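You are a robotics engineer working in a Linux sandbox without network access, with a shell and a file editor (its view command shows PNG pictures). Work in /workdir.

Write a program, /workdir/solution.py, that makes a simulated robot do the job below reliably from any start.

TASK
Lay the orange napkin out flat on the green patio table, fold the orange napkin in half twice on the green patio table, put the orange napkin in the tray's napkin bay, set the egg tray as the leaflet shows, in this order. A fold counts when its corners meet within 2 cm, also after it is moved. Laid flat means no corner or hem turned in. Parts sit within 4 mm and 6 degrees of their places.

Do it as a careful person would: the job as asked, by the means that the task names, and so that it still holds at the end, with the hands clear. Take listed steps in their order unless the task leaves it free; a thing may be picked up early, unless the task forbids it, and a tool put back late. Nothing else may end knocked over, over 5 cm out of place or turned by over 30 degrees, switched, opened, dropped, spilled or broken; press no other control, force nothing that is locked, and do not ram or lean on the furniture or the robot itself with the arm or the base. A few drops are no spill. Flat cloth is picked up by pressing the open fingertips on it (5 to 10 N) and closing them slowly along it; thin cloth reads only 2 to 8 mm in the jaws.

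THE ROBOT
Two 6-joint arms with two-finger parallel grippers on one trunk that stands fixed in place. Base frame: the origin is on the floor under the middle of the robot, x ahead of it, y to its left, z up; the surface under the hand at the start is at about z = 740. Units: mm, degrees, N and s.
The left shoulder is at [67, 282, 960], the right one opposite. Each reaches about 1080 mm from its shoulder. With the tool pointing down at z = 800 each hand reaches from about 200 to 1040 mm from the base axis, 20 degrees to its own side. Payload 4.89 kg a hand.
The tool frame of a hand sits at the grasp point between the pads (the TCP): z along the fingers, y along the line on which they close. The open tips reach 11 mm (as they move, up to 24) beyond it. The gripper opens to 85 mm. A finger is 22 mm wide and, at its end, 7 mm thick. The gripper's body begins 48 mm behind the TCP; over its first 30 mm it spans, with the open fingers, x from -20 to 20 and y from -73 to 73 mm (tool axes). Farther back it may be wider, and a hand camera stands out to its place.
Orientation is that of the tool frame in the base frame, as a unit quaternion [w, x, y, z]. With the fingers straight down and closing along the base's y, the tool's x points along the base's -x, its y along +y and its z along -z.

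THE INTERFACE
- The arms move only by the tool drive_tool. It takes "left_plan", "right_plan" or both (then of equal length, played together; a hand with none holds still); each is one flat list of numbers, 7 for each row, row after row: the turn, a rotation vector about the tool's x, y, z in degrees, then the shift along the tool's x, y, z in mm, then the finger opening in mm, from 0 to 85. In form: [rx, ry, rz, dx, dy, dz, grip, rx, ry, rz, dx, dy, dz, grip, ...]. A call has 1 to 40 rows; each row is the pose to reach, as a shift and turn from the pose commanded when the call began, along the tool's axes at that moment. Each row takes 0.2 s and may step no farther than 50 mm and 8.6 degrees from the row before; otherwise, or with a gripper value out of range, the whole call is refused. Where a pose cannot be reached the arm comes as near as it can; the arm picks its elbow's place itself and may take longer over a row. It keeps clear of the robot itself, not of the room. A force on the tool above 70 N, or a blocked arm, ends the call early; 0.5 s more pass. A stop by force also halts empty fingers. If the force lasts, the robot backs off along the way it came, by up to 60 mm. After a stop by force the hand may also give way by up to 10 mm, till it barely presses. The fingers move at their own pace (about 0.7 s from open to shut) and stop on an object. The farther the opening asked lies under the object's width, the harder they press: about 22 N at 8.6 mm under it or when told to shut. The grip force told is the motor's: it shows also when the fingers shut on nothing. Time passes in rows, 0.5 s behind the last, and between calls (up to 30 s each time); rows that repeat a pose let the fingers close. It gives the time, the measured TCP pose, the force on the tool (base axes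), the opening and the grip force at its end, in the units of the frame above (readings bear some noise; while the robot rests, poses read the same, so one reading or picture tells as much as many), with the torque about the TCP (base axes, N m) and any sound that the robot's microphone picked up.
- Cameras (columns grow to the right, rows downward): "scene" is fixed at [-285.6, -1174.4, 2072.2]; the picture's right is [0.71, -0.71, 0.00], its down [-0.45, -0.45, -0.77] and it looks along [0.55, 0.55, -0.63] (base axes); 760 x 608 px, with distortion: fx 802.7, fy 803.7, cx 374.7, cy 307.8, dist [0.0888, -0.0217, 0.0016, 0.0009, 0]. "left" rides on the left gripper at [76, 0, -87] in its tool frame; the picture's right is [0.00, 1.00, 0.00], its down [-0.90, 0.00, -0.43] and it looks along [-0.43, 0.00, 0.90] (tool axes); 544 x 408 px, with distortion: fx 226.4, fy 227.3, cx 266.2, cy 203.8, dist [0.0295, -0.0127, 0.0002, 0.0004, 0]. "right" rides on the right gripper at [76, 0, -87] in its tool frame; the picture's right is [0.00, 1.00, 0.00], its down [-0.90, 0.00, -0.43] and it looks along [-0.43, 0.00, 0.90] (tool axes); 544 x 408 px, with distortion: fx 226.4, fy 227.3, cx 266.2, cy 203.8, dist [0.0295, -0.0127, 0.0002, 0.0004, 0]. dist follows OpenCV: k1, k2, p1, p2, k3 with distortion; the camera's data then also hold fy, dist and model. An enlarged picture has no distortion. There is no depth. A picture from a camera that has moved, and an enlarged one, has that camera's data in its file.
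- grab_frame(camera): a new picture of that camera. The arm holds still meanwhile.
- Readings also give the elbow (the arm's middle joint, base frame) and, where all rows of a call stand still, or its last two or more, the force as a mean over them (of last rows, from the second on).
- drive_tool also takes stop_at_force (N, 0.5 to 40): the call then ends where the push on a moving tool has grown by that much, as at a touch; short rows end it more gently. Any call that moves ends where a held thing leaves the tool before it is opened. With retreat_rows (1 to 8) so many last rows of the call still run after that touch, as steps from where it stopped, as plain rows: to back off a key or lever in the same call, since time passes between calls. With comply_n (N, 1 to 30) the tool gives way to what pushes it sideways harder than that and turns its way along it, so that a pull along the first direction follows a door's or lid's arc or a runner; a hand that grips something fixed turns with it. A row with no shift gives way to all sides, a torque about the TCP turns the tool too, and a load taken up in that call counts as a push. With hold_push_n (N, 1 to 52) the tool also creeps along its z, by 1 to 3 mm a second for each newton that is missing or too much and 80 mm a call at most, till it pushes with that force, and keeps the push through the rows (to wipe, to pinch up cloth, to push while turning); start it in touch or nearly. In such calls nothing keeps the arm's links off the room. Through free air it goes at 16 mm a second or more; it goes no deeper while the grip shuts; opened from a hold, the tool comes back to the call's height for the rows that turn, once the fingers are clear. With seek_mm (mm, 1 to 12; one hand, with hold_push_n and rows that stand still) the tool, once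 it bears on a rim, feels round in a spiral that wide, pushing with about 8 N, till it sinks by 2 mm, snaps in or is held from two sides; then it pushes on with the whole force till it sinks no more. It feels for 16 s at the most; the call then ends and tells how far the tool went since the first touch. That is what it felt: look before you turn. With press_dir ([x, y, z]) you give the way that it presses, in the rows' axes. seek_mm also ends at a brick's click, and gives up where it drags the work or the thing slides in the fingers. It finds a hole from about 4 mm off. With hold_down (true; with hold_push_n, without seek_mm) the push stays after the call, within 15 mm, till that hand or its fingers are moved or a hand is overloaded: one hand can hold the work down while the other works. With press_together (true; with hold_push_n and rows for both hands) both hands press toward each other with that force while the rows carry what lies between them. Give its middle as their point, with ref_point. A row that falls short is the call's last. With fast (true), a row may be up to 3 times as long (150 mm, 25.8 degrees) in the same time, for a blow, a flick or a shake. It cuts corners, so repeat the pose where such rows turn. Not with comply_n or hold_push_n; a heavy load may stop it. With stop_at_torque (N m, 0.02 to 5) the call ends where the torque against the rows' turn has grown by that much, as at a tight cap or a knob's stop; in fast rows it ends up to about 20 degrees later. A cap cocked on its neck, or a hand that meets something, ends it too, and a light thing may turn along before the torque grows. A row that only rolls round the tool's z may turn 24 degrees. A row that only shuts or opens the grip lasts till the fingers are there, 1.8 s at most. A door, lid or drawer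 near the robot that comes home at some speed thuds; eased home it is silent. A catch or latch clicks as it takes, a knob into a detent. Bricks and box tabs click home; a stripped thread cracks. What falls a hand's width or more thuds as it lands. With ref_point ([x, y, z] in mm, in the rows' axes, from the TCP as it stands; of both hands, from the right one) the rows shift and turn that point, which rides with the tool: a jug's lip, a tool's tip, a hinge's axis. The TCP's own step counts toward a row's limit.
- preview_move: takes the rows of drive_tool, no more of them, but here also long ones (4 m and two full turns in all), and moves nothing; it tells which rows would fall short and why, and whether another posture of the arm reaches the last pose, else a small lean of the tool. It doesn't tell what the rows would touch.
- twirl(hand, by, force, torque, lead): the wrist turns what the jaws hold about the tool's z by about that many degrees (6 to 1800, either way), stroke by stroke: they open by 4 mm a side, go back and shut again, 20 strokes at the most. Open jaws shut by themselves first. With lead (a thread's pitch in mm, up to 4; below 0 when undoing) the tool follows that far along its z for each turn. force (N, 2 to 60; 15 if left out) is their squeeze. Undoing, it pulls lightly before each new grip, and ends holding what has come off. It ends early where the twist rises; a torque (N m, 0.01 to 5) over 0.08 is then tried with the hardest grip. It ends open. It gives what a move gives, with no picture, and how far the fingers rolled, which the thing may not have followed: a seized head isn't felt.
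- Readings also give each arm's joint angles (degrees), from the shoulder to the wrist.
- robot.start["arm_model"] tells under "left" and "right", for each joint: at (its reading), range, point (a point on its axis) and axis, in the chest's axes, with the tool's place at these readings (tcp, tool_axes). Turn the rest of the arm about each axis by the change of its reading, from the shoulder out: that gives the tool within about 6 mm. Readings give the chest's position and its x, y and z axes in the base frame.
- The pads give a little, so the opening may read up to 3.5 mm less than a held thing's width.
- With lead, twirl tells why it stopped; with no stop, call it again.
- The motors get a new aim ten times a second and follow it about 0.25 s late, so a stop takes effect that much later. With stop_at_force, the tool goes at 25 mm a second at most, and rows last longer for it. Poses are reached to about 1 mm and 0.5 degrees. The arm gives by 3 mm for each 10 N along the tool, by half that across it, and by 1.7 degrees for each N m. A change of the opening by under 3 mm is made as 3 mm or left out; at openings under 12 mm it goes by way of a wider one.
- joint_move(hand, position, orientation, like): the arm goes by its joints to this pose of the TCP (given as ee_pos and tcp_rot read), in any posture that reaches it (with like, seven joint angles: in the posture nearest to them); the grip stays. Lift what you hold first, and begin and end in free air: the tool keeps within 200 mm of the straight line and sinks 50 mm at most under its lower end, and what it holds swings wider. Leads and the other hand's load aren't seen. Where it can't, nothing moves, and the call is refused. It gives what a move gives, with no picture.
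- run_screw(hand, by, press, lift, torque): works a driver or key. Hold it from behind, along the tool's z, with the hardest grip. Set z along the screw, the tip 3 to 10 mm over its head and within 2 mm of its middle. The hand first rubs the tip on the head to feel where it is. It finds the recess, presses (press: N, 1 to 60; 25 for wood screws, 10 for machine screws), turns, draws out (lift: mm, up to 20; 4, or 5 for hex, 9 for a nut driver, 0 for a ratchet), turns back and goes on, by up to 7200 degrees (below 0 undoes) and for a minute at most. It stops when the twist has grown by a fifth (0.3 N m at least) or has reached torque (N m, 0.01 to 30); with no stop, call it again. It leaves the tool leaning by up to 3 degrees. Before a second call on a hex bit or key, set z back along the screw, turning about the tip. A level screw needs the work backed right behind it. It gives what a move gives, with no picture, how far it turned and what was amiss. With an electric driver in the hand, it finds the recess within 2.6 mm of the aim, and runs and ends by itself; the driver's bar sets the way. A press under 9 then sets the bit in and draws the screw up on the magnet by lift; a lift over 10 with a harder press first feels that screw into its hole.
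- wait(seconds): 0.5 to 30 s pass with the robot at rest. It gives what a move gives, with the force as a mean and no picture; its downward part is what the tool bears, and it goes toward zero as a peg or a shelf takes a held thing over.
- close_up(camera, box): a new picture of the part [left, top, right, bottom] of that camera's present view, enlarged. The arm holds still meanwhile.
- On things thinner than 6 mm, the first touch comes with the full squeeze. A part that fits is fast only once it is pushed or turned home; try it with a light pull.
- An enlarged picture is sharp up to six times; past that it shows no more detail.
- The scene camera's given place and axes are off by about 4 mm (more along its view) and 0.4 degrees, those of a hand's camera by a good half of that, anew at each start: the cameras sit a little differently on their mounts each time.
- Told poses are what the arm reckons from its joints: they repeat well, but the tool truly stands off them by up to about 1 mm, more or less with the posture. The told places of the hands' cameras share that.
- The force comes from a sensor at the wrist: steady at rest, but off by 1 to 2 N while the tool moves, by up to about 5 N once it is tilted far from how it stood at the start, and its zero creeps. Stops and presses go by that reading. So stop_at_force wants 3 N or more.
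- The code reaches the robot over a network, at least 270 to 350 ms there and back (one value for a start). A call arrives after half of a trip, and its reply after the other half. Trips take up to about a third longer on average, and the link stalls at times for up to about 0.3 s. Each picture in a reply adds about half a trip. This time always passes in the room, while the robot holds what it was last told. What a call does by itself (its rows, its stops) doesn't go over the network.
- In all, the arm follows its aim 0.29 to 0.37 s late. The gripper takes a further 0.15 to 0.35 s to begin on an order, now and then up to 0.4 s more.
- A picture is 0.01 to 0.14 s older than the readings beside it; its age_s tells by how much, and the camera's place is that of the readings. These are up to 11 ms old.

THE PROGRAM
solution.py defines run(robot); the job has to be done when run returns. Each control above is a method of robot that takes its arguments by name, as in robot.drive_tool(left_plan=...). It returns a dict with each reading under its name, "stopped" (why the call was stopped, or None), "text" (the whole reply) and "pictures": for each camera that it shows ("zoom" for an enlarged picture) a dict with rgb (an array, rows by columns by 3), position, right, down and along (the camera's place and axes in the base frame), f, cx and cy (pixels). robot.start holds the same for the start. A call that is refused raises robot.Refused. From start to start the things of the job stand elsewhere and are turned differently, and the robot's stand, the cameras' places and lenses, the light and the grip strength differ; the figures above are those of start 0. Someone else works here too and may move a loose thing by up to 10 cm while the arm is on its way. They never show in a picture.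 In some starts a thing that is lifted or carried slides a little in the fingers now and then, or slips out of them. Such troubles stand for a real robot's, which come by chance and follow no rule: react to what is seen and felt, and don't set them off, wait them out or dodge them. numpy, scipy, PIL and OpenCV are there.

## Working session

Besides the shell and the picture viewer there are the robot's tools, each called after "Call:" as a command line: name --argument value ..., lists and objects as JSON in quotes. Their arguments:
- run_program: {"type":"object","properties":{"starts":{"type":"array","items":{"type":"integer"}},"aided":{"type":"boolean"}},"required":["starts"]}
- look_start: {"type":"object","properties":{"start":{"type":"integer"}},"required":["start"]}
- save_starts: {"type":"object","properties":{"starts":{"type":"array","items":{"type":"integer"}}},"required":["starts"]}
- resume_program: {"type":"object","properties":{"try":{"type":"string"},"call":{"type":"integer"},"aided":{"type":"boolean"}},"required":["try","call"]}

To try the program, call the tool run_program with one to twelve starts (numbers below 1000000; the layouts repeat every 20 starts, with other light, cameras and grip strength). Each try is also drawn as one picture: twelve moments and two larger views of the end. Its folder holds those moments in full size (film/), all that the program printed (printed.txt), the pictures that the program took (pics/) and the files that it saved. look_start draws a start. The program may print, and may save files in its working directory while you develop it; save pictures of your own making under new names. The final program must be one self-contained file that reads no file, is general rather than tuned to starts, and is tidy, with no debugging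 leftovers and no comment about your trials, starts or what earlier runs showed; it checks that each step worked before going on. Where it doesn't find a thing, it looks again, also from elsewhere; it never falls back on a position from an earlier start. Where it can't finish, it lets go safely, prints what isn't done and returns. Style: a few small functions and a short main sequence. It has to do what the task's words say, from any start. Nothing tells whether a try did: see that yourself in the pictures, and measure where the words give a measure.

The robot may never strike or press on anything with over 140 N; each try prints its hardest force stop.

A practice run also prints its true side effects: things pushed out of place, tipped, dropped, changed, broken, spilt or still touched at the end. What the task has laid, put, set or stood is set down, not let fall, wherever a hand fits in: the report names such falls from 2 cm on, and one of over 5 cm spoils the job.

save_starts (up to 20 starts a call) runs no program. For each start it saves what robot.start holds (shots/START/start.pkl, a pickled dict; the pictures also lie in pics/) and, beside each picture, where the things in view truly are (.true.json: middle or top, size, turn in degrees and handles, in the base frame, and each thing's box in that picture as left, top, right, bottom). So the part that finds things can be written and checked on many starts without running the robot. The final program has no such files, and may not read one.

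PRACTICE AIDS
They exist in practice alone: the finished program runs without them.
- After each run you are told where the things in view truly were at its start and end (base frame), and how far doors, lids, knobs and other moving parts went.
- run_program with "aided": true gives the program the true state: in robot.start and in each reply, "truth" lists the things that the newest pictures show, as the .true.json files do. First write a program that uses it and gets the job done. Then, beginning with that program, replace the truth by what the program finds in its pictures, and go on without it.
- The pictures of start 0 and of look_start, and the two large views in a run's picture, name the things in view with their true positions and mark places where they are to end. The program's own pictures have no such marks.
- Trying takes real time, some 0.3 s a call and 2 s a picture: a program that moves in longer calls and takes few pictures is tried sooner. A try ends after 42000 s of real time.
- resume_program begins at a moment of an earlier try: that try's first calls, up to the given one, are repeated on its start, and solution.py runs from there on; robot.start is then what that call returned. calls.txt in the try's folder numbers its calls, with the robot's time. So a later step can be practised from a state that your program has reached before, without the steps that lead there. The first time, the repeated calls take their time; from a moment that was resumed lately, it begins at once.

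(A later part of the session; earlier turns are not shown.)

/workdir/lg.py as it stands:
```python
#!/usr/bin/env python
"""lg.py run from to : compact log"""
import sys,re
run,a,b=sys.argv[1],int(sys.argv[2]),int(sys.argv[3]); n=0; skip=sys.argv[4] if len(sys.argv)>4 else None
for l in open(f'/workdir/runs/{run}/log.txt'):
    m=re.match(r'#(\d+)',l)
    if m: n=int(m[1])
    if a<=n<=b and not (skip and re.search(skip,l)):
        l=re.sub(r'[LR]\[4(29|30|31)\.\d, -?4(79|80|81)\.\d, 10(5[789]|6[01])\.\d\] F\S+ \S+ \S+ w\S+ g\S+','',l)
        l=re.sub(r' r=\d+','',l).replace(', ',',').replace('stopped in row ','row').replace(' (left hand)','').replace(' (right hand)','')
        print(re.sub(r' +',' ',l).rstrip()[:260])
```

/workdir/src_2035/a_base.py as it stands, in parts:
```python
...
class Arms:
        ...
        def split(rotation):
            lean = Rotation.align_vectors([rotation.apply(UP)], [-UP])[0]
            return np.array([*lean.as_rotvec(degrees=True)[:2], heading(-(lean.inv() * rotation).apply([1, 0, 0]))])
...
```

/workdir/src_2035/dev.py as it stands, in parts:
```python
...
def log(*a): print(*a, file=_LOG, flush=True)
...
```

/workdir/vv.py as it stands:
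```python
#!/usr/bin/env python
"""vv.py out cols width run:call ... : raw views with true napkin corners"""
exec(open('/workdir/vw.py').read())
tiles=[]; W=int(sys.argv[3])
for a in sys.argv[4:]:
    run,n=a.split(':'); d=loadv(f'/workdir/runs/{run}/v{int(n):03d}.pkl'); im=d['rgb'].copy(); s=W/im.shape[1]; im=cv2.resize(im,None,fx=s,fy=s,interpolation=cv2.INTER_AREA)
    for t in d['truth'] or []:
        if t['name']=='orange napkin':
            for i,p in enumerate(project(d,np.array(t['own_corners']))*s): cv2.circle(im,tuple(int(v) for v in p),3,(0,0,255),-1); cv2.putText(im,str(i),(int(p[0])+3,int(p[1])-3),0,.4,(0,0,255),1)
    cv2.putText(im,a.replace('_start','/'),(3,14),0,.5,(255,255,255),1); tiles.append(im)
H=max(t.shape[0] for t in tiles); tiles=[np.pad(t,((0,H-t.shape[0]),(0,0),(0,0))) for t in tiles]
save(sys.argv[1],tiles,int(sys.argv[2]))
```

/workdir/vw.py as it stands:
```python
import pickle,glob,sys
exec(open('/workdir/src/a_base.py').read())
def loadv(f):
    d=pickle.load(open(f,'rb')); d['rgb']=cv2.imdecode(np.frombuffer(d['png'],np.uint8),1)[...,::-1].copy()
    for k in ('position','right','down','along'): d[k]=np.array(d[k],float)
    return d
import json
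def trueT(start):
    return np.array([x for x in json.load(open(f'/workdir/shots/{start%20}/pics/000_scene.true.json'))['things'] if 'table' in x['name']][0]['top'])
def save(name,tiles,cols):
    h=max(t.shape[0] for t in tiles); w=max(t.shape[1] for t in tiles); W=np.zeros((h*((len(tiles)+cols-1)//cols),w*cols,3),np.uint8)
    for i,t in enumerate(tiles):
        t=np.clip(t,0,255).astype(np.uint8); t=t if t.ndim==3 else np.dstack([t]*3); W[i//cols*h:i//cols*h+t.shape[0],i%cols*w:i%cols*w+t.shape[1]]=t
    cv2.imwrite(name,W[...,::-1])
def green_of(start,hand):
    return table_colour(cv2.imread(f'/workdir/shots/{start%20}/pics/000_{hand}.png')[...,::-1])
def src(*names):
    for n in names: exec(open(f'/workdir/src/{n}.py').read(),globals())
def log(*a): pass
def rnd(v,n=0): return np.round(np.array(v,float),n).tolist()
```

Call:
run_program --starts '[2,3,6,8,12,13,14,15,16,19]' --aided true

```text
start 2: the program ran to its end; ended at 994 s after 405 calls; force stops 0; side effects: none; picture: runs/045_start2/film.png
truly, at the start (base frame, mm): orange napkin middle [588.0, 135.0, 758.0], its own corners [[568.0, 170.0, 741.0], [500.0, 118.0, 741.0], [657.0, 55.0, 741.0], [707.0, 146.0, 752.0]], 24% lying open; green patio table top [680.0, 120.0, 740.0], turned -90.0 degrees; tray's napkin bay top [599.0, 458.0, 746.0], turned -90.0 degrees; egg cup middle [692.0, -62.0, 762.0], turned 0.0 degrees; boiled egg middle [460.0, -30.0, 768.0], turned -3.0 degrees; egg cup middle [523.0, -249.0, 762.0], turned -174.0 degrees; boiled egg middle [536.0, -40.0, 768.0], turned -69.0 degrees; salt pot middle [367.0, -216.0, 767.0], turned -104.0 degrees; pepper pot middle [507.0, -184.0, 767.0], turned -33.0 degrees; honey pot middle [609.0, -350.0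, 762.0], turned -89.0 degrees; honey pot lid middle [378.0, 26.0, 756.0], turned -165.0 degrees; leaflet middle [886.0, -191.0, 873.0], turned -94.0 degrees; egg tray middle [538.0, 458.0, 753.0], turned -90.0 degrees
truly, at the end (base frame, mm): orange napkin middle [632.0, 441.0, 765.0], its own corners [[626.0, 438.0, 773.0], [544.0, 420.0, 749.0], [687.0, 446.0, 749.0], [684.0, 414.0, 763.0]], 17% lying open; green patio table top [680.0, 120.0, 740.0], turned -90.0 degrees; tray's napkin bay top [599.0, 458.0, 746.0], turned -90.0 degrees; egg cup middle [466.0, 390.0, 768.0], turned -45.0 degrees; boiled egg middle [466.0, 390.0, 808.0], turned -4.0 degrees; egg cup middle [466.0, 528.0, 768.0], turned -15.0 degrees; boiled egg middle [466.0, 528.0, 808.0], turned -161.0 degrees; salt pot middle [404.0, 498.0, 773.0], turned -170.0 degrees; pepper pot middle [404.0, 417.0, 773.0], turned -33.0 degrees; honey pot middle [459.0, 459.0, 768.0], turned 143.0 degrees; honey pot lid middle [459.0, 459.0, 799.0], turned -46.0 degrees; divider board middle [485.0, -613.0, 776.0], turned -90.0 degrees; egg tray middle [538.0, 458.0, 753.0], turned -90.0 degrees; grooved shelf board middle [535.0, -660.0, 776.0], turned -90.0 degrees; cane plate middle [398.0, -660.0, 757.0], turned -90.0 degrees; divider board middle [485.0, -707.0, 776.0], turned -90.0 degrees
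done {'on': 1, 'most': {'cup': 2, 'egg': 1}, 'cup': 2, 'egg': 1, 'honey': 1, 'lid': 1, 'salt': 1}

start 3: the program ran to its end; ended at 1027 s after 401 calls; force stops 0; side effects: none; picture: runs/045_start3/film.png
truly, at the start (base frame, mm): orange napkin middle [667.0, 27.0, 759.0], its own corners [[622.0, 51.0, 741.0], [599.0, -39.0, 741.0], [761.0, 25.0, 741.0], [708.0, 131.0, 741.0]], 25% lying open; green patio table top [780.0, 20.0, 740.0], turned -90.0 degrees; tray's napkin bay top [699.0, 358.0, 746.0], turned -90.0 degrees; egg cup middle [776.0, -159.0, 762.0], turned -156.0 degrees; boiled egg middle [587.0, -211.0, 768.0], turned -97.0 degrees; egg cup middle [736.0, -422.0, 762.0], turned -5.0 degrees; boiled egg middle [479.0, -39.0, 768.0], turned 51.0 degrees; salt pot middle [631.0, -318.0, 767.0], turned -140.0 degrees; pepper pot middle [666.0, -482.0, 767.0], turned 159.0 degrees; honey pot middle [549.0, -402.0, 762.0], turned -49.0 degrees; honey pot lid middle [701.0, -176.0, 756.0], turned 167.0 degrees; egg tray middle [638.0, 358.0, 753.0], turned -90.0 degrees; divider board middle [585.0, -713.0, 776.0], turned -90.0 degrees; leaflet middle [964.0, -219.0, 873.0], turned -92.0 degrees
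truly, at the end (base frame, mm): orange napkin middle [733.0, 373.0, 761.0], its own corners [[790.0, 329.0, 747.0], [732.0, 347.0, 779.0], [728.0, 410.0, 759.0], [706.0, 366.0, 746.0]], 18% lying open; green patio table top [780.0, 20.0, 740.0], turned -90.0 degrees; tray's napkin bay top [699.0, 358.0, 746.0], turned -90.0 degrees; egg cup middle [566.0, 289.0, 768.0], turned 165.0 degrees; boiled egg middle [566.0, 427.0, 808.0], turned 176.0 degrees; egg cup middle [566.0, 427.0, 768.0], turned -39.0 degrees; boiled egg middle [566.0, 289.0, 808.0], turned 51.0 degrees; salt pot middle [503.0, 398.0, 773.0], turned -139.0 degrees; pepper pot middle [504.0, 318.0, 773.0], turned 160.0 degrees; honey pot middle [561.0, 358.0, 768.0], turned 35.0 degrees; honey pot lid middle [562.0, 357.0, 799.0], turned -69.0 degrees; egg tray middle [638.0, 358.0, 753.0], turned -90.0 degrees; divider board middle [585.0, -713.0, 776.0], turned -90.0 degrees; cane plate middle [498.0, -760.0, 757.0], turned -90.0 degrees; grooved shelf board middle [635.0, -760.0, 776.0], turned -90.0 degrees
done {'on': 1, 'most': {'cup': 2, 'egg': 1}, 'cup': 2, 'egg': 1, 'honey': 1, 'lid': 1}

start 6: the program ran to its end; ended at 1126 s after 471 calls; force stops 0; side effects: none; picture: runs/045_start6/film.png
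truly, at the start (base frame, mm): orange napkin middle [834.0, -14.0, 760.0], its own corners [[801.0, 9.0, 741.0], [784.0, -101.0, 741.0], [921.0, -27.0, 741.0], [938.0, 55.0, 741.0]], 25% lying open; green patio table top [880.0, -80.0, 740.0], turned -90.0 degrees; tray's napkin bay top [799.0, 258.0, 746.0], turned -90.0 degrees; egg cup middle [704.0, -330.0, 762.0], turned -99.0 degrees; boiled egg middle [809.0, -227.0, 768.0], turned -131.0 degrees; egg cup middle [605.0, -270.0, 762.0], turned 107.0 degrees; boiled egg middle [853.0, -513.0, 768.0], turned -166.0 degrees; salt pot middle [578.0, -551.0, 767.0], turned 155.0 degrees; pepper pot middle [923.0, -189.0, 767.0], turned 147.0 degrees; honey pot middle [767.0, -527.0, 762.0], turned 144.0 degrees; honey pot lid middle [701.0, -237.0, 756.0], turned 3.0 degrees; egg tray middle [738.0, 258.0, 753.0], turned -90.0 degrees; divider board middle [685.0, -813.0, 776.0], turned -90.0 degrees
truly, at the end (base frame, mm): orange napkin middle [837.0, 183.0, 763.0], its own corners [[749.0, 166.0, 747.0], [853.0, 252.0, 779.0], [825.0, 134.0, 767.0], [928.0, 86.0, 741.0]], 30% lying open; green patio table top [880.0, -80.0, 740.0], turned -90.0 degrees; tray's napkin bay top [799.0, 258.0, 746.0], turned -90.0 degrees; egg cup middle [666.0, 189.0, 768.0], turned -82.0 degrees; boiled egg middle [666.0, 327.0, 808.0], turned 175.0 degrees; egg cup middle [666.0, 327.0, 768.0], turned -70.0 degrees; boiled egg middle [666.0, 189.0, 808.0], turned -121.0 degrees; salt pot middle [603.0, 297.0, 773.0], turned 158.0 degrees; pepper pot middle [604.0, 217.0, 773.0], turned 146.0 degrees; honey pot middle [660.0, 257.0, 768.0], turned 58.0 degrees; honey pot lid middle [660.0, 257.0, 799.0], turned 44.0 degrees
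done {'on': 1, 'most': {'cup': 2, 'egg': 1}, 'cup': 2, 'egg': 1, 'honey': 1, 'lid': 1, 'salt': 1, 'pepper': 1}

start 8: the program ran to its end; ended at 925 s after 400 calls; force stops 0; side effects: none; picture: runs/045_start8/film.png
truly, at the start (base frame, mm): orange napkin middle [702.0, 106.0, 760.0], its own corners [[666.0, 139.0, 741.0], [618.0, 57.0, 742.0], [776.0, 68.0, 741.0], [788.0, 201.0, 741.0]], 27% lying open; green patio table top [780.0, 120.0, 740.0], turned -90.0 degrees; tray's napkin bay top [699.0, 458.0, 746.0], turned -90.0 degrees; egg cup middle [637.0, -420.0, 762.0], turned -152.0 degrees; boiled egg middle [573.0, -244.0, 768.0], turned -92.0 degrees; egg cup middle [583.0, -129.0, 762.0], turned 8.0 degrees; boiled egg middle [611.0, -42.0, 768.0], turned 0.0 degrees; salt pot middle [499.0, -23.0, 767.0], turned -25.0 degrees; pepper pot middle [479.0, -130.0, 767.0], turned -6.0 degrees; honey pot middle [511.0, -296.0, 762.0], turned -95.0 degrees; honey pot lid middle [831.0, -302.0, 756.0], turned -8.0 degrees; egg tray middle [638.0, 458.0, 753.0], turned -90.0 degrees
truly, at the end (base frame, mm): orange napkin middle [719.0, 386.0, 755.0], its own corners [[692.0, 213.0, 741.0], [731.0, 283.0, 742.0], [751.0, 467.0, 747.0], [743.0, 415.0, 747.0]], 35% lying open; green patio table top [780.0, 120.0, 740.0], turned -90.0 degrees; tray's napkin bay top [699.0, 458.0, 746.0], turned -90.0 degrees; egg cup middle [566.0, 389.0, 768.0], turned -92.0 degrees; boiled egg middle [566.0, 527.0, 808.0], turned -91.0 degrees; egg cup middle [566.0, 527.0, 768.0], turned -72.0 degrees; boiled egg middle [566.0, 389.0, 808.0], turned -104.0 degrees; salt pot middle [504.0, 498.0, 773.0], turned 105.0 degrees; pepper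 pot middle [504.0, 418.0, 773.0], turned 2.0 degrees; honey pot middle [562.0, 459.0, 768.0], turned 14.0 degrees; honey pot lid middle [554.0, 459.0, 801.0], turned -75.0 degrees; divider board middle [585.0, -613.0, 776.0], turned -90.0 degrees; egg tray middle [638.0, 458.0, 753.0], turned -90.0 degrees; cane plate middle [498.0, -660.0, 757.0], turned -90.0 degrees; grooved shelf board middle [635.0, -660.0, 776.0], turned -90.0 degrees; divider board middle [585.0, -707.0, 776.0], turned -90.0 degrees
done {'on': 1, 'most': {'cup': 2, 'egg': 1}, 'cup': 2, 'egg': 1, 'honey': 1, 'lid': 1, 'salt': 1, 'pepper': 1}

start 12: the program ran to its end; ended at 456 s after 195 calls; force stops 0; side effects: none; picture: runs/045_start12/film.png
truly, at the start (base frame, mm): orange napkin middle [708.0, 123.0, 759.0], its own corners [[668.0, 151.0, 741.0], [614.0, 88.0, 747.0], [787.0, 81.0, 743.0], [813.0, 217.0, 741.0]], 28% lying open; green patio table top [830.0, 70.0, 740.0], turned -90.0 degrees; tray's napkin bay top [749.0, 408.0, 746.0], turned -90.0 degrees; egg cup middle [883.0, -248.0, 762.0], turned -86.0 degrees; boiled egg middle [693.0, -462.0, 768.0], turned -44.0 degrees; egg cup middle [876.0, -95.0, 762.0], turned 163.0 degrees; boiled egg middle [759.0, -76.0, 768.0], turned -84.0 degrees; salt pot middle [610.0, -71.0, 767.0], turned 27.0 degrees; pepper pot middle [657.0, -296.0, 767.0], turned -106.0 degrees; honey pot middle [582.0, -277.0, 762.0], turned -54.0 degrees; honey pot lid middle [835.0, -365.0, 756.0], turned -165.0 degrees; egg tray middle [688.0, 408.0, 753.0], turned -90.0 degrees
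truly, at the end (base frame, mm): orange napkin middle [775.0, 401.0, 763.0], its own corners [[679.0, 443.0, 752.0], [748.0, 374.0, 747.0], [802.0, 305.0, 747.0], [807.0, 414.0, 770.0]], 19% lying open; green patio table top [830.0, 70.0, 740.0], turned -90.0 degrees; tray's napkin bay top [749.0, 408.0, 746.0], turned -90.0 degrees; egg cup middle [616.0, 23.0, 762.0], turned 145.0 degrees; boiled egg middle [693.0, -462.0, 768.0], turned -44.0 degrees; egg cup middle [914.0, -393.0, 762.0], turned 163.0 degrees; boiled egg middle [730.0, -352.0, 768.0], turned -68.0 degrees; salt pot middle [548.0, -365.0, 767.0], turned 41.0 degrees; pepper pot middle [657.0, -296.0, 767.0], turned -106.0 degrees; honey pot middle [582.0, -277.0, 762.0], turned -54.0 degrees; honey pot lid middle [835.0, -365.0, 756.0], turned -165.0 degrees; divider board middle [635.0, -663.0, 776.0], turned -90.0 degrees; egg tray middle [688.0, 408.0, 753.0], turned -90.0 degrees; cane plate middle [548.0, -710.0, 757.0], turned -90.0 degrees; grooved shelf board middle [685.0, -710.0, 776.0], turned -90.0 degrees; divider board middle [635.0, -757.0, 776.0], turned -90.0 degrees
the cup is not in its place {'on': 1, 'most': {'cup': 2, 'egg': 1}, 'flip': True, 'cup': 1}

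start 13: the program ran to its end; ended at 1115 s after 442 calls; force stops 0; side effects: none; picture: runs/045_start13/film.png
truly, at the start (base frame, mm): orange napkin middle [619.0, -37.0, 760.0], its own corners [[587.0, 0.0, 741.0], [530.0, -61.0, 741.0], [699.0, -73.0, 751.0], [718.0, 34.0, 751.0]], 23% lying open; green patio table top [730.0, -80.0, 740.0], turned -90.0 degrees; tray's napkin bay top [649.0, 258.0, 746.0], turned -90.0 degrees; egg cup middle [728.0, -580.0, 762.0], turned -74.0 degrees; boiled egg middle [793.0, -312.0, 768.0], turned -133.0 degrees; egg cup middle [782.0, -493.0, 762.0], turned 68.0 degrees; boiled egg middle [644.0, -397.0, 768.0], turned 132.0 degrees; salt pot middle [688.0, -221.0, 767.0], turned 74.0 degrees; pepper pot middle [509.0, -591.0, 767.0], turned 98.0 degrees; honey pot middle [551.0, -443.0, 762.0], turned -13.0 degrees; honey pot lid middle [643.0, -483.0, 756.0], turned 18.0 degrees; egg tray middle [588.0, 258.0, 753.0], turned -90.0 degrees; leaflet middle [945.0, -349.0, 873.0], turned -90.0 degrees
truly, at the end (base frame, mm): orange napkin middle [694.0, 268.0, 767.0], its own corners [[645.0, 245.0, 746.0], [685.0, 244.0, 776.0], [713.0, 221.0, 750.0], [668.0, 242.0, 746.0]], 15% lying open; green patio table top [730.0, -80.0, 740.0], turned -90.0 degrees; tray's napkin bay top [649.0, 258.0, 746.0], turned -90.0 degrees; egg cup middle [518.0, 187.0, 768.0], turned -77.0 degrees; boiled egg middle [518.0, 187.0, 808.0], turned -133.0 degrees; egg cup middle [516.0, 326.0, 768.0], turned 76.0 degrees; boiled egg middle [516.0, 326.0, 808.0], turned 8.0 degrees; salt pot middle [455.0, 298.0, 773.0], turned 105.0 degrees; pepper pot middle [455.0, 218.0, 773.0], turned 103.0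 degrees; honey pot middle [512.0, 259.0, 768.0], turned 101.0 degrees; honey pot lid middle [512.0, 258.0, 799.0], turned 112.0 degrees; egg tray middle [588.0, 258.0, 753.0], turned -90.0 degrees
done {'on': 1, 'most': {'cup': 2, 'egg': 1}, 'cup': 2, 'egg': 1, 'honey': 1, 'lid': 1, 'salt': 1, 'pepper': 1}

start 14: the program ran to its end; ended at 993 s after 415 calls; force stops 0; side effects: none; picture: runs/045_start14/film.png
truly, at the start (base frame, mm): orange napkin middle [737.0, 74.0, 760.0], its own corners [[698.0, 83.0, 741.0], [657.0, 7.0, 747.0], [838.0, 45.0, 741.0], [806.0, 183.0, 741.0]], 28% lying open; green patio table top [830.0, 20.0, 740.0], turned -90.0 degrees; tray's napkin bay top [749.0, 358.0, 746.0], turned -90.0 degrees; egg cup middle [723.0, -135.0, 762.0], turned -6.0 degrees; boiled egg middle [852.0, -178.0, 768.0], turned 89.0 degrees; egg cup middle [554.0, -434.0, 762.0], turned -126.0 degrees; boiled egg middle [741.0, -309.0, 768.0], turned 41.0 degrees; salt pot middle [588.0, -156.0, 767.0], turned 65.0 degrees; pepper pot middle [720.0, -238.0, 767.0], turned -15.0 degrees; honey pot middle [548.0, -303.0, 762.0], turned 158.0 degrees; honey pot lid middle [625.0, -225.0, 756.0], turned 52.0 degrees; egg tray middle [688.0, 358.0, 753.0], turned -90.0 degrees
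truly, at the end (base frame, mm): orange napkin middle [777.0, 265.0, 758.0], its own corners [[724.0, 166.0, 741.0], [845.0, 181.0, 741.0], [834.0, 377.0, 751.0], [790.0, 222.0, 765.0]], 30% lying open; green patio table top [830.0, 20.0, 740.0], turned -90.0 degrees; tray's napkin bay top [749.0, 358.0, 746.0], turned -90.0 degrees; egg cup middle [617.0, 428.0, 768.0], turned -15.0 degrees; boiled egg middle [617.0, 428.0, 808.0], turned 165.0 degrees; egg cup middle [615.0, 289.0, 768.0], turned -82.0 degrees; boiled egg middle [615.0, 289.0, 808.0], turned 41.0 degrees; salt pot middle [554.0, 398.0, 773.0], turned -81.0 degrees; pepper pot middle [554.0, 318.0, 773.0], turned 74.0 degrees; honey pot middle [609.0, 357.0, 768.0], turned -92.0 degrees; honey pot lid middle [609.0, 357.0, 799.0], turned 151.0 degrees; egg tray middle [688.0, 358.0, 753.0], turned -90.0 degrees; divider board middle [635.0, -713.0, 776.0], turned -90.0 degrees; cane plate middle [548.0, -760.0, 757.0], turned -90.0 degrees
done {'on': 1, 'most': {'cup': 2, 'egg': 1}, 'cup': 2, 'egg': 1, 'honey': 1, 'lid': 1, 'salt': 1}

start 15: the program ran to its end; ended at 1054 s after 424 calls; force stops 0; side effects: none; picture: runs/045_start15/film.png
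truly, at the start (base frame, mm): orange napkin middle [666.0, -14.0, 760.0], its own corners [[644.0, 20.0, 741.0], [566.0, -40.0, 744.0], [734.0, -107.0, 741.0], [784.0, 14.0, 742.0]], 25% lying open; green patio table top [780.0, -30.0, 740.0], turned -90.0 degrees; tray's napkin bay top [699.0, 308.0, 746.0], turned -90.0 degrees; egg cup middle [696.0, -450.0, 762.0], turned 39.0 degrees; boiled egg middle [486.0, -310.0, 768.0], turned 83.0 degrees; egg cup middle [501.0, -234.0, 762.0], turned -178.0 degrees; boiled egg middle [818.0, -223.0, 768.0], turned -53.0 degrees; salt pot middle [560.0, -578.0, 767.0], turned 150.0 degrees; pepper pot middle [469.0, -105.0, 767.0], turned 42.0 degrees; honey pot middle [558.0, -463.0, 762.0], turned 177.0 degrees; honey pot lid middle [830.0, -358.0, 756.0], turned 78.0 degrees; egg tray middle [638.0, 308.0, 753.0], turned -90.0 degrees
truly, at the end (base frame, mm): orange napkin middle [727.0, 303.0, 762.0], its own corners [[699.0, 298.0, 775.0], [700.0, 299.0, 746.0], [769.0, 269.0, 747.0], [752.0, 265.0, 754.0]], 18% lying open; green patio table top [780.0, -30.0, 740.0], turned -90.0 degrees; tray's napkin bay top [699.0, 308.0, 746.0], turned -90.0 degrees; egg cup middle [567.0, 239.0, 768.0], turned 23.0 degrees; boiled egg middle [566.0, 377.0, 808.0], turned -40.0 degrees; egg cup middle [566.0, 377.0, 768.0], turned 105.0 degrees; boiled egg middle [567.0, 239.0, 808.0], turned -130.0 degrees; salt pot middle [504.0, 347.0, 773.0], turned -15.0 degrees; pepper pot middle [505.0, 268.0, 773.0], turned 46.0 degrees; honey pot middle [560.0, 307.0, 768.0], turned -92.0 degrees; honey pot lid middle [561.0, 306.0, 799.0], turned 171.0 degrees; egg tray middle [638.0, 308.0, 753.0], turned -90.0 degrees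; divider board middle [585.0, -763.0, 776.0], turned -90.0 degrees
done {'on': 1, 'most': {'cup': 2, 'egg': 1}, 'cup': 2, 'egg': 1, 'lid': 1, 'salt': 1, 'pepper': 1}

start 16: the program ran to its end; ended at 424 s after 180 calls; force stops 0; side effects: none; picture: runs/045_start16/film.png
truly, at the start (base frame, mm): orange napkin middle [597.0, 110.0, 758.0], its own corners [[560.0, 148.0, 741.0], [507.0, 48.0, 741.0], [670.0, 57.0, 746.0], [714.0, 188.0, 741.0]], 31% lying open; green patio table top [730.0, 70.0, 740.0], turned -90.0 degrees; tray's napkin bay top [649.0, 408.0, 746.0], turned -90.0 degrees; egg cup middle [634.0, -77.0, 762.0], turned -1.0 degrees; boiled egg middle [643.0, -198.0, 768.0], turned -36.0 degrees; egg cup middle [617.0, -427.0, 762.0], turned -66.0 degrees; boiled egg middle [760.0, -286.0, 768.0], turned 59.0 degrees; salt pot middle [769.0, -25.0, 767.0], turned -33.0 degrees; pepper pot middle [567.0, -213.0, 767.0], turned -30.0 degrees; honey pot middle [720.0, -388.0, 762.0], turned -10.0 degrees; honey pot lid middle [574.0, -296.0, 756.0], turned 158.0 degrees; egg tray middle [588.0, 408.0, 753.0], turned -90.0 degrees; leaflet middle [940.0, -196.0, 873.0], turned -85.0 degrees
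truly, at the end (base frame, mm): orange napkin middle [687.0, 432.0, 764.0], its own corners [[647.0, 423.0, 747.0], [655.0, 350.0, 747.0], [720.0, 422.0, 763.0], [742.0, 407.0, 747.0]], 18% lying open; green patio table top [730.0, 70.0, 740.0], turned -90.0 degrees; tray's napkin bay top [649.0, 408.0, 746.0], turned -90.0 degrees; egg cup middle [508.0, 10.0, 762.0], turned 147.0 degrees; boiled egg middle [481.0, -238.0, 768.0], turned -37.0 degrees; egg cup middle [617.0, -427.0, 762.0], turned -66.0 degrees; boiled egg middle [760.0, -286.0, 768.0], turned 59.0 degrees; salt pot middle [789.0, -448.0, 767.0], turned -33.0 degrees; pepper pot middle [567.0, -213.0, 767.0], turned -30.0 degrees; honey pot middle [720.0, -388.0, 762.0], turned -10.0 degrees; honey pot lid middle [574.0, -296.0, 756.0], turned 158.0 degrees; egg tray middle [588.0, 408.0, 753.0], turned -90.0 degrees; divider board middle [535.0, -663.0, 776.0], turned -90.0 degrees; cane plate middle [448.0, -710.0, 757.0], turned -90.0 degrees; grooved shelf board middle [585.0, -710.0, 776.0], turned -90.0 degrees; divider board middle [535.0, -757.0, 776.0], turned -90.0 degrees
the cup is not in its place {'on': 1, 'most': {'cup': 2, 'egg': 1}, 'flip': True, 'cup': 2}

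start 19: the program ran to its end; ended at 1357 s after 539 calls; force stops 0; side effects: none; picture: runs/045_start19/film.png
truly, at the start (base frame, mm): orange napkin middle [598.0, 4.0, 758.0], its own corners [[576.0, 34.0, 741.0], [526.0, -36.0, 741.0], [689.0, -49.0, 741.0], [653.0, 80.0, 749.0]], 20% lying open; green patio table top [730.0, -30.0, 740.0], turned -90.0 degrees; tray's napkin bay top [649.0, 308.0, 746.0], turned -90.0 degrees; egg cup middle [470.0, -184.0, 762.0], turned -168.0 degrees; boiled egg middle [697.0, -178.0, 768.0], turned 21.0 degrees; egg cup middle [601.0, -314.0, 762.0], turned 21.0 degrees; boiled egg middle [754.0, -525.0, 768.0], turned 169.0 degrees; salt pot middle [524.0, -315.0, 767.0], turned 41.0 degrees; pepper pot middle [605.0, -225.0, 767.0], turned 113.0 degrees; honey pot middle [784.0, -333.0, 762.0], turned -180.0 degrees; honey pot lid middle [450.0, -368.0, 756.0], turned 95.0 degrees; egg tray middle [588.0, 308.0, 753.0], turned -90.0 degrees; leaflet middle [941.0, -217.0, 873.0], turned -96.0 degrees
truly, at the end (base frame, mm): orange napkin middle [669.0, 307.0, 765.0], its own corners [[693.0, 321.0, 747.0], [615.0, 373.0, 748.0], [711.0, 321.0, 779.0], [714.0, 340.0, 747.0]], 18% lying open; green patio table top [730.0, -30.0, 740.0], turned -90.0 degrees; tray's napkin bay top [649.0, 308.0, 746.0], turned -90.0 degrees; egg cup middle [515.0, 239.0, 768.0], turned -165.0 degrees; boiled egg middle [515.0, 377.0, 808.0], turned -79.0 degrees; egg cup middle [515.0, 377.0, 768.0], turned -15.0 degrees; boiled egg middle [516.0, 239.0, 808.0], turned 168.0 degrees; salt pot middle [454.0, 348.0, 773.0], turned -105.0 degrees; pepper pot middle [454.0, 268.0, 773.0], turned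 15.0 degrees; honey pot middle [511.0, 309.0, 768.0], turned -94.0 degrees; honey pot lid middle [504.0, 309.0, 801.0], turned 178.0 degrees; egg tray middle [588.0, 308.0, 753.0], turned -90.0 degrees; divider board middle [535.0, -763.0, 776.0], turned -90.0 degrees
done {'on': 1, 'most': {'cup': 2, 'egg': 1}, 'cup': 2, 'egg': 1, 'honey': 1, 'lid': 1, 'salt': 1, 'pepper': 1}
```

```bash
cd /workdir
for s in 12 16; do n=$(grep -B1 -m1 DROP runs/045_start$s/log.txt | head -1 | sed -E 's/#([0-9]+).*/\1/'); echo == $s $n; ./lg.py 045_start$s $n $((n+62)) 'bring|withdraw|close_up' | sed -E 's/ t=[0-9.]+//; s/ F\[[^]]*\]//; s/ \[\[[-0-9]+,[-0-9]+,[0-9]+\],.*//' | cut -c1-110 | head -60; done
```

```text
== 12 74
#74 pick R[883.1,-248.7,791.2] w46.0 g36.7
 DROP cup 2
#75 cut R[770.8,-139.5,834.8] w58.0 g0.0
#76 cut R[770.8,-139.5,834.7] w36.0 g0.0
 guess cup 0 [913.8,-285.1,740.6,0.0] 0.76 0.42 1.17
 guess cup 84 [914.7,-301.6,733.0,271.5] 0.72 0.29 0.94
 guess cup 84 [929.9,-285.2,735.5,-2.0] 0.72 0.39 1.06
#83 pick R[913.2,-285.5,835.2] w64.0 g0.1
#84 pick R[914.3,-284.8,790.8] w64.0 g0.1
#85 pick R[914.3,-284.8,791.0] w37.6 g5.1
 guess cup 0 [913.2,-285.9,737.8,0.0] 0.76 0.41 1.15
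 guess cup 84 [897.0,-285.7,736.2,180.5] 0.72 0.33 1.02
 guess cup 84 [929.8,-284.6,734.5,3.0] 0.72 0.38 1.04
#90 pick R[913.1,-286.3,835.3] w63.2 g0.0
#91 pick R[913.2,-286.2,791.0] w63.2 g0.0
#92 pick R[913.1,-286.0,791.2] w37.6 g3.4 STOP row1: the held thing left the tool
 guess cup 0 [913.3,-287.9,742.1,0.0] 0.75 0.44 1.18
 guess cup 84 [929.6,-287.4,735.8,-1.3] 0.72 0.3 0.98
 guess cup 84 [897.0,-287.0,737.3,181.0] 0.72 0.29 0.98
#97 pick R[913.3,-287.4,835.7] w64.4 g0.0
#98 pick R[913.3,-288.3,791.2] w64.4 g0.0
#99 pick R[913.3,-288.2,791.4] w37.6 g41.6
 TRUE ('egg cup',[914,-288,762],180,146.0)
 guess cup 0 [913.1,-289.4,739.8,0.0] 0.75 0.46 1.2
 guess cup 84 [912.3,-272.6,736.5,92.1] 0.72 0.29 0.98
 guess cup 84 [911.8,-305.9,732.7,265.9] 0.72 0.32 0.97
#104 pick R[913.1,-289.3,835.4] w65.2 g0.0
#105 pick R[912.9,-289.6,790.7] w65.2 g0.0
#106 pick R[912.9,-289.5,790.9] w37.6 g2.8
 TRUE ('egg cup',[914,-289,762],180,145.0)
 guess cup 0 [912.7,-290.4,739.9,0.0] 0.75 0.43 1.18
 guess cup 84 [896.8,-290.4,738.3,181.0] 0.72 0.33 1.04
 guess cup 84 [929.8,-287.5,731.8,6.3] 0.72 0.33 0.97
#111 pick R[912.4,-289.9,835.5] w63.2 g0.0
#112 pick R[912.2,-290.3,790.7] w63.2 g0.0
#113 pick R[912.2,-290.3,790.8] w37.2 g2.3
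 TRUE ('egg cup',[913,-291,762],180,146.0)
 guess cup 0 [912.7,-292.6,746.0,0.0] 0.75 0.39 1.08
 guess cup 84 [912.3,-274.8,731.9,89.4] 0.72 0.31 0.95
 guess cup 84 [910.2,-308.3,731.8,263.3] 0.72 0.37 1.0
#118 pick R[912.0,-292.5,836.4] w63.2 g0.0
#119 pick R[912.6,-292.8,790.5] w63.2 g0.1
#120 pick R[912.6,-292.7,790.8] w37.2 g1.2
 TRUE ('egg cup',[914,-293,762],180,146.0)
 guess cup 0 [910.5,-292.9,731.0,0.0] 0.75 0.52 1.19
 guess cup 84 [913.2,-275.8,732.4,90.5] 0.72 0.26 0.9
 guess cup 84 [930.0,-290.9,735.3,8.0] 0.72 0.37 1.04
#125 pick R[910.8,-293.3,836.6] w64.4 g0.0
#126 pick R[909.6,-293.0,790.9] w64.4 g0.0
#127 pick R[909.6,-292.9,791.0] w36.8 g0.5
 TRUE ('egg cup',[914,-292,762],180,147.0)
 guess cup 0 [910.8,-290.5,756.5,0.0] 0.75 0.23 0.82
 guess cup 84 [914.4,-275.6,735.1,89.2] 0.72 0.33 1.0
 guess cup 84 [914.0,-308.8,730.8,271.8] 0.72 0.33 0.96
#132 pick R[914.7,-274.8,820.6] w64.4 g0.0
#133 pick R[914.1,-275.9,774.0] w64.4 g0.0
#134 pick R[914.2,-276.0,774.3] w43.2 g34.6
#135 carry R[605.1,27.7,790.5] w43.2 g34.7
#136 lower R[604.5,26.3,774.6] w43.2 g34.7
== 16 74
#74 pick R[494.6,-336.2,791.5] w46.1 g20.1
 DROP cup 0
#75 cut R[498.4,-233.0,866.5] w57.9 g0.1
#76 cut R[498.5,-233.0,866.5] w35.8 g0.0
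 TRUE ('egg cup',[424,-413,762],180,-67.0)
 TRUE ('egg cup',[424,-413,762],180,-67.0)
 guess cup 0 [424.3,-412.9,729.9,0.0] 0.7 0.36 0.96
 guess cup 84 [411.3,-402.5,729.1,137.5] 0.68 0.36 0.92
 guess cup 84 [413.4,-426.4,730.9,231.3] 0.67 0.31 0.89
#85 pick R[424.0,-412.7,837.4] w64.0 g0.1
#86 pick R[424.3,-413.1,790.4] w64.0 g0.0
#87 pick R[424.3,-413.2,790.4] w37.1 g2.7
 TRUE ('egg cup',[424,-412,762],180,-67.0)
 guess cup 0 [423.3,-412.5,723.5,0.0] 0.7 0.24 0.78
 guess cup 84 [407.1,-413.7,730.2,184.4] 0.67 0.27 0.84
 guess cup 84 [440.6,-412.3,722.2,0.6] 0.67 0.2 0.69
#92 pick R[406.6,-413.7,819.9] w64.6 g0.1
#93 pick R[407.5,-414.1,774.9] w64.6 g0.1
#94 pick R[407.3,-413.9,775.0] w41.6 g19.7
 DROP cup 0
#95 cut R[430.4,-309.9,865.8] w57.6 g0.1
#96 cut R[430.4,-310.0,865.8] w35.5 g0.1
 TRUE ('egg cup',[438,-377,762],180,-71.0)
 TRUE ('egg cup',[438,-377,762],180,-71.0)
 guess cup 0 [438.4,-376.0,736.6,0.0] 0.7 0.19 0.85
 guess cup 84 [437.1,-360.8,730.9,92.1] 0.67 0.22 0.81
 guess cup 84 [438.3,-393.2,733.2,273.0] 0.67 0.2 0.8
#103 pick R[438.7,-376.4,835.6] w64.3 g0.1
#104 pick R[438.9,-376.3,791.0] w64.3 g0.1
#105 pick R[438.7,-376.3,791.1] w36.8 g1.1
 TRUE ('egg cup',[438,-376,762],180,-71.0)
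 guess cup 0 [438.4,-376.1,729.7,0.0] 0.7 0.27 0.86
 guess cup 84 [425.9,-387.2,727.0,222.6] 0.68 0.24 0.79
 guess cup 84 [424.8,-366.3,728.1,140.6] 0.67 0.33 0.88
#110 pick R[424.5,-366.6,820.3] w64.3 g0.1
#111 pick R[425.1,-365.7,775.4] w64.3 g0.1
#112 pick R[424.9,-365.7,775.3] w42.9 g21.3
#113 carry R[510.6,26.2,791.1] w42.9 g20.9
#114 lower R[509.1,27.2,775.7] w42.9 g21.1 STOP row12: touch
 guess cup 0 [508.8,10.1,712.3,0.0] 0.77 0.66 1.15
 guess cup 84 [525.0,10.6,734.9,-1.6] 0.73 0.2 0.88
 guess cup 84 [492.4,10.3,736.6,183.8] 0.73 0.28 0.97
 hole left [516.3,476.4] [-81.4,68.4] 5.0
#121 pick L[510.7,9.6,834.4] w64.0 g0.0
#122 pick L[509.0,10.1,790.5] w64.0 g0.0
#123 pick L[508.9,10.1,790.5] w37.8 g2.4
 guess cup 0 [509.6,10.1,737.0,0.0] 0.72 0.38 1.07
 guess cup 84 [508.4,26.5,729.8,91.5] 0.7 0.22 0.82
 guess cup 84 [492.5,9.3,737.8,182.1] 0.69 0.28 0.95
 hole left [516.3,476.6] [-72.0,69.2] 4.7
#130 pick L[509.7,9.7,833.1] w65.3 g0.2
#131 pick L[509.8,9.5,791.6] w65.3 g0.0
#132 pick L[509.8,9.5,791.7] w37.8 g1.6
 TRUE ('egg cup',[509,10,762],180,-122.0)
 guess cup 0 [509.9,9.9,740.8,0.0] 0.73 0.28 1.0
 guess cup 84 [520.1,20.8,736.0,45.8] 0.7 0.21 0.87
 guess cup 84 [496.9,20.3,733.5,135.8] 0.7 0.27 0.9
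```

```bash
cd /workdir && python - <<'EOF'
import glob,re,pickle
names={'cup':'egg cup','egg':'boiled egg','honey':'honey pot','lid':'honey pot lid','salt':'salt pot','pepper':'pepper pot'}
for d in sorted(glob.glob('runs/045_*')):
    L=open(d+'/log.txt').read().split('\n'); out=[]
    for i,l in enumerate(L):
        if 'DROP' in l or 'FLIP' in l:
            k=l.split()[1] if 'DROP' in l else 'honey'; r='?'
            p=[float(x) for x in re.search(r'[LR]\[([^]]*)\]',L[i-1]).group(1).split(',')] if L[i-1].startswith('#') else None
            for m in L[i:i+40]:
                t=re.search(r"\('"+names[k]+r"', \[(\d+), (-?\d+), (\d+)\], (\d+)",m) if 'TRUE' in m else None
                if t: r=f"z{t[3]}/{t[4]}"; break
            out.append(f"{'FLIP' if 'FLIP' in l else k}:{r}")
    print(d[5:],*out)
EOF
for s in 8 19; do n=$(grep -B1 -m1 'DROP lid' runs/045_start$s/log.txt | head -1 | sed -E 's/#([0-9]+).*/\1/'); echo == $s $n; ./lg.py 045_start$s $n $((n+34)) 'bring|withdraw|close_up' | sed -E 's/ t=[0-9.]+//; s/ \[\[[-0-9]+,[-0-9]+,[0-9]+\],.*//' | cut -c1-130 | head -40; done
```

```text
045_start12 cup:z762/180
045_start13 cup:z762/0 cup:z761/82 egg:z760/103 FLIP:z762/90 honey:z762/0 lid:z756/0 salt:z755/90 pepper:z767/0
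045_start14 cup:z762/0 cup:z762/0 egg:z760/105 honey:z762/90 lid:z756/0 salt:z755/90
045_start15 cup:z762/82 cup:z762/82 egg:z760/103 lid:z756/0 salt:z755/90 pepper:z755/90
045_start16 cup:z762/180 cup:z762/180
045_start19 cup:z762/0 cup:z762/82 egg:z760/103 honey:z762/90 FLIP:z762/90 lid:z754/128 salt:z767/0 pepper:z767/0
045_start2 cup:z762/82 cup:z762/82 egg:z760/103 honey:z762/90 lid:z756/0 salt:z755/90
045_start3 cup:z762/0 cup:z762/0 egg:z760/103 honey:z762/90 FLIP:z762/90 lid:z756/0
045_start6 cup:z762/0 cup:z762/82 egg:z760/103 FLIP:z762/90 honey:z762/90 lid:z756/0 salt:z767/0 pepper:z767/0
045_start8 cup:z762/82 cup:z762/82 egg:z760/103 honey:z762/0 lid:z754/128 salt:z755/90 pepper:z767/0
== 8 272
#272 pick R[831.4,-303.2,783.2] F[0.4,0.5,1.2] w15.6 g22.6
 DROP lid 2
#273 cut R[738.6,-175.6,822.2] F[0.6,-0.3,0.7] w27.1 g0.1
#274 cut R[738.9,-175.8,822.5] F[0.3,0.2,0.7] w4.0 g0.0
 TRUE ('honey pot lid',[821,-240,754],128,-156.0)
 guess lid 0 [818.3,-238.5,718.6,0.0] 0.82 0.38 0.99
 guess honey 0 [816.7,-240.9,723.4,0.0] 0.68 0.36 0.87
 guess honey 90 [822.5,-232.4,725.4,41.8] 0.56 0.32 0.74
#281 pick R[817.8,-237.8,828.6] F[0.4,0.3,1.2] w32.9 g0.0
#282 pick R[818.7,-238.6,793.7] F[0.1,0.2,1.3] w32.9 g0.2 STOP row10: touch
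 TRUE ('honey pot lid',[824,-247,754],128,160.0)
 guess lid 0 [818.4,-250.8,719.9,0.0] 0.82 0.34 0.96
 guess honey 0 [820.9,-250.1,721.8,0.0] 0.69 0.48 0.98
 guess honey 90 [821.7,-239.6,716.5,89.2] 0.55 0.37 0.69
 TRUE ('honey pot lid',[824,-247,754],128,160.0)
 guess lid 0 [821.0,-251.3,739.3,0.0] 0.84 0.48 1.31
 guess honey 0 [821.0,-250.3,719.4,0.0] 0.69 0.46 0.94
 guess honey 90 [830.5,-251.6,716.8,-5.9] 0.57 0.31 0.65
#291 pick R[820.3,-251.6,828.4] F[0.0,0.7,0.6] w33.1 g0.1
#292 pick R[821.3,-251.3,791.9] F[-0.6,1.0,5.3] w31.9 g10.8 STOP row9: touch
 TRUE ('honey pot lid',[821,-244,754],128,-162.0)
 guess lid 0 [814.9,-242.8,721.3,0.0] 0.82 0.38 1.01
 guess honey 0 [817.7,-245.3,722.5,0.0] 0.68 0.38 0.88
 guess honey 90 [822.8,-236.2,718.7,48.8] 0.56 0.27 0.61
#297 pick R[814.6,-242.9,828.7] F[0.0,0.8,1.2] w33.1 g0.0
#298 pick R[815.4,-243.1,791.1] F[0.0,-0.1,3.9] w32.9 g13.6 STOP row10: touch
#299 pick R[816.1,-243.1,794.9] F[0.9,-0.2,9.9] w15.1 g24.0
#300 carry R[552.9,79.8,799.3] F[0.2,0.3,1.0] w13.2 g20.0
#301 lower R[554.7,80.2,797.3] F[0.2,0.3,1.3] w13.2 g20.1 STOP row5: touch
 TRUE ('honey pot lid',[563,89,754],128,-147.0)
 guess lid 0 [561.0,84.8,723.7,0.0] 0.83 0.39 1.06
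 guess honey 0 [562.4,84.3,724.9,0.0] 0.68 0.38 0.91
 guess honey 90 [566.6,92.1,731.7,63.5] 0.56 0.3 0.78
== 19 338
#338 pick R[450.6,-367.2,783.2] F[-0.3,-0.7,0.0] w15.7 g19.9
 DROP lid 1
#339 cut R[474.4,-243.4,853.4] F[0.4,-1.3,-0.1] w27.2 g0.0
#340 cut R[474.4,-243.7,853.5] F[0.5,-1.2,-0.1] w4.3 g0.2
 TRUE ('honey pot lid',[469,-210,754],128,77.0)
 guess lid 0 [470.8,-215.0,721.2,0.0] 0.83 0.34 0.99
 guess honey 0 [471.3,-212.1,725.5,0.0] 0.7 0.46 1.01
 guess honey 90 [461.3,-209.4,736.6,162.8] 0.57 0.26 0.79
 TRUE ('honey pot lid',[469,-210,754],128,77.0)
 guess lid 0 [470.7,-215.1,725.4,0.0] 0.84 0.34 1.04
 guess honey 0 [472.3,-212.6,729.5,0.0] 0.7 0.42 1.02
 guess honey 90 [485.1,-214.3,722.6,-6.1] 0.58 0.38 0.78
#359 pick R[470.7,-214.8,828.8] F[-0.1,-0.8,0.3] w32.8 g0.1
#360 pick R[471.9,-214.6,795.9] F[0.1,-0.6,-0.6] w32.8 g0.1 STOP row10: touch
 TRUE ('honey pot lid',[466,-214,754],128,79.0)
 guess lid 0 [468.4,-219.0,728.7,0.0] 0.83 0.29 1.01
 guess honey 0 [468.4,-216.4,729.8,0.0] 0.69 0.29 0.88
 guess honey 90 [468.0,-206.8,727.8,89.9] 0.57 0.23 0.68
#365 pick R[467.7,-219.1,829.1] F[-0.2,-0.4,0.7] w33.7 g0.0
#366 pick R[468.5,-218.9,783.4] F[0.0,-0.1,-0.1] w33.7 g0.1
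#367 pick R[469.3,-219.1,784.9] F[0.1,-0.7,3.5] w16.0 g20.4
#368 carry R[507.3,-141.5,800.6] F[0.6,-0.5,0.2] w16.0 g19.7
#369 lower R[508.4,-142.1,785.2] F[0.2,-0.8,0.3] w16.0 g20.2 STOP row11: touch
```

```bash
cd /workdir && for s in 8 19; do n=$(grep -B1 -m1 'DROP lid' runs/045_start$s/log.txt | head -1 | sed -E 's/#([0-9]+).*/\1/'); echo == $s $n; ./lg.py 045_start$s $((n+32)) $((n+75)) 'bring|withdraw|close_up|guess honey' | sed -E 's/ t=[0-9.]+//; s/ F\[[^]]*\]//; s/ \[\[[-0-9]+,[-0-9]+,[0-9]+\],.*//' | cut -c1-130 | sed '/placed lid/q'; done; grep -h 'guess lid' runs/0[34]*/log.txt | awk '{print $NF}' | sort -n | awk '{a[NR]=$1} END{print NR,a[int(NR*.1)],a[int(NR*.2)],a[int(NR*.3)],a[int(NR*.5)],a[NR]}'; grep -h 'placed lid' runs/0[34]*/log.txt | sed -E 's/.*\] \[/[/' | cut -c1-28 | tr '\n' ';'
rm -f v/a.png; ./vv.py v/a.png 6 250 045_start8:280 045_start8:290 045_start8:296 045_start19:358 045_start19:364 045_start12:82 045_start12:103 045_start16:84 045_start16:91 2>&1 | tail -1
```

```text
== 8 272
 TRUE ('honey pot lid',[563,89,754],128,-147.0)
 guess lid 0 [561.0,84.8,723.7,0.0] 0.83 0.39 1.06
 TRUE ('honey pot',[561,457,768],0,15.0)
 placed honey [560.6,457.1,745.4] [0.5,-0.8,-0.6] 1.0
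#308 pick L[562.7,84.5,828.6] w32.9 g0.1
#309 pick L[561.4,84.8,782.8] w32.9 g0.0
#310 pick L[561.9,84.3,786.1] w18.0 g25.8
 TRUE ('honey pot lid',[563,93,754],127,-149.0)
 guess lid 0 [560.5,88.6,716.7,0.0] 0.82 0.41 1.0
 TRUE ('honey pot',[561,457,768],0,15.0)
 placed honey [561.0,457.1,745.3] [0.8,-0.8,-0.7] 1.0
#317 pick L[561.6,88.3,826.4] w32.9 g0.1
#318 pick L[560.3,89.0,783.6] w32.9 g0.1
#319 pick L[560.8,88.5,787.8] w16.3 g24.5
#320 carry L[559.9,457.1,843.0] w16.1 g24.1
#321 seat L[560.8,457.0,842.8] w16.1 g24.1
#322 lower L[561.0,457.0,830.4] w16.1 g23.9 STOP row10: touch
 lower 3.8 [0.0,-0.1]
 TRUE ('honey pot',[562,459,768],0,14.0) ('honey pot lid',[554,459,801],105,-75.0)
 placed lid [561.5,459.0,769.7] [0.5,1.9,-13.3] 0.7444444444444445
== 19 338
 TRUE ('honey pot lid',[490,-129,754],128,121.0)
 TRUE ('honey pot lid',[490,-129,754],128,121.0)
 guess lid 0 [488.4,-134.2,735.3,0.0] 0.84 0.32 1.12
 TRUE ('honey pot',[509,308,768],0,-96.0)
 placed honey [508.4,308.3,748.2] [-0.7,-0.0,2.2] 1.0
#378 pick L[486.8,-134.0,827.2] w33.7 g0.0
#379 pick L[488.9,-134.6,784.3] w33.7 g0.2
#380 pick L[489.3,-135.5,789.0] w17.3 g20.7
#381 carry L[507.9,308.8,843.0] w15.7 g19.6
#382 seat L[508.3,308.2,842.8] w15.7 g18.8
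#383 lower L[508.3,308.6,832.5] w15.7 g19.5 STOP row9: touch
 lower 5.9 [-0.1,0.3]
#384 seat L[509.5,308.3,842.6] w15.7 g19.5
#385 lower L[510.3,307.8,832.8] w15.7 g19.6 STOP row9: touch
 lower 6.2 [1.9,-0.5]
#386 seat L[506.7,309.1,842.6] w15.7 g18.9
#387 lower L[507.6,308.4,832.3] w15.7 g19.2 STOP row9: touch
 lower 5.7 [-0.8,0.1]
#388 seat L[507.0,309.4,842.4] w15.7 g19.1
#389 lower L[508.3,309.2,832.3] w15.7 g18.9 STOP row9: touch
 lower 5.7 [-0.1,0.9]
#390 seat L[508.8,307.5,842.5] w15.7 g19.1
#391 lower L[509.0,306.8,832.2] w15.7 g19.1 STOP row9: touch
 lower 5.6 [0.6,-1.5]
#392 seat L[507.9,307.9,842.4] w15.7 g19.0
#393 lower L[508.4,306.5,831.9] w15.7 g19.1 STOP row10: touch
 lower 5.3 [-0.0,-1.8]
#394 seat L[508.0,309.9,841.8] w15.7 g19.5
#395 lower L[510.0,308.9,832.7] w15.7 g19.2 STOP row9: touch
 lower 6.1 [1.6,0.6]
#396 carry L[507.9,-141.3,801.4] w15.7 g19.3
#397 lower L[507.8,-141.3,791.6] w15.7 g19.5 STOP row9: touch
 TRUE ('honey pot lid',[520,-133,754],128,87.0)
 guess lid 0 [516.7,-136.2,718.5,0.0] 0.85 0.34 0.98
 TRUE ('honey pot lid',[520,-133,754],128,87.0)
 guess lid 0 [516.1,-138.1,729.7,0.0] 0.83 0.31 1.04
 TRUE ('honey pot',[510,309,768],0,-95.0)
 placed honey [509.1,309.1,748.2] [-0.1,0.7,2.2] 1.0
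#408 pick L[515.8,-138.6,829.0] w33.1 g0.2
#409 pick L[516.3,-138.5,783.7] w33.1 g0.1
#410 pick L[516.7,-139.2,789.1] w16.7 g20.6
#411 carry L[507.0,310.1,843.1] w16.0 g21.3
#412 seat L[508.7,308.5,843.3] w16.0 g21.4
#413 lower L[509.3,309.5,831.1] w16.0 g20.6 STOP row10: touch
 lower 4.5 [0.2,0.4]
105 1.06 1.9 1.93 1.97 2.03
[0.3, 0.1, 0.5] 1.0;[0.6, 0.3, 2.7] 1.0;[-0.1, -0.1, -0.8] 1.0;[-0.1, -1.2, 1.1] 1.0;[0.4, 0.5, -2.1] 1.0;[-0.7, 0.6, -0.3] 1.0;[0.1, -0.2, 0.9] 1.0;[-0.3, 0.9, 2.5] 1.0;[0.0, -0.7, 1.6] 1.0;[0.5, -1.5, 3.5] 1.0;[0.1, 0.0, 4.7] 1.0;[0.8, -0.6, 5.2] 1.0;[-0.9, 0.1, -1.4] 1.0;[0.6, 0.5, -1.8] 1.0;[0.4, -0.7, 1.1] 1.0;[0.9, -0.1, -2.9] 1.0;[0.2, -0.6, 0.1] 1.0;[0.3, 0.0, -1.6] 1.0;[0.3, -0.7, 1.5] 1.0;[-0.8, -0.2, -4.2] 1.0;[0.0, -0.8, 1.1] 1.0;[0.2, 0.3, 2.1] 1.0;[0.0, -1.2, -1.5] 1.0;[0.3, 0.1, -10.1] 0.75555555;[-0.1, 0.7, 2.7] 1.0;[0.7, -0.8, 1.8] 1.0;[0.3, -0.7, 4.5] 1.0;[0.5, 1.9, -13.3] 0.74444444;
```

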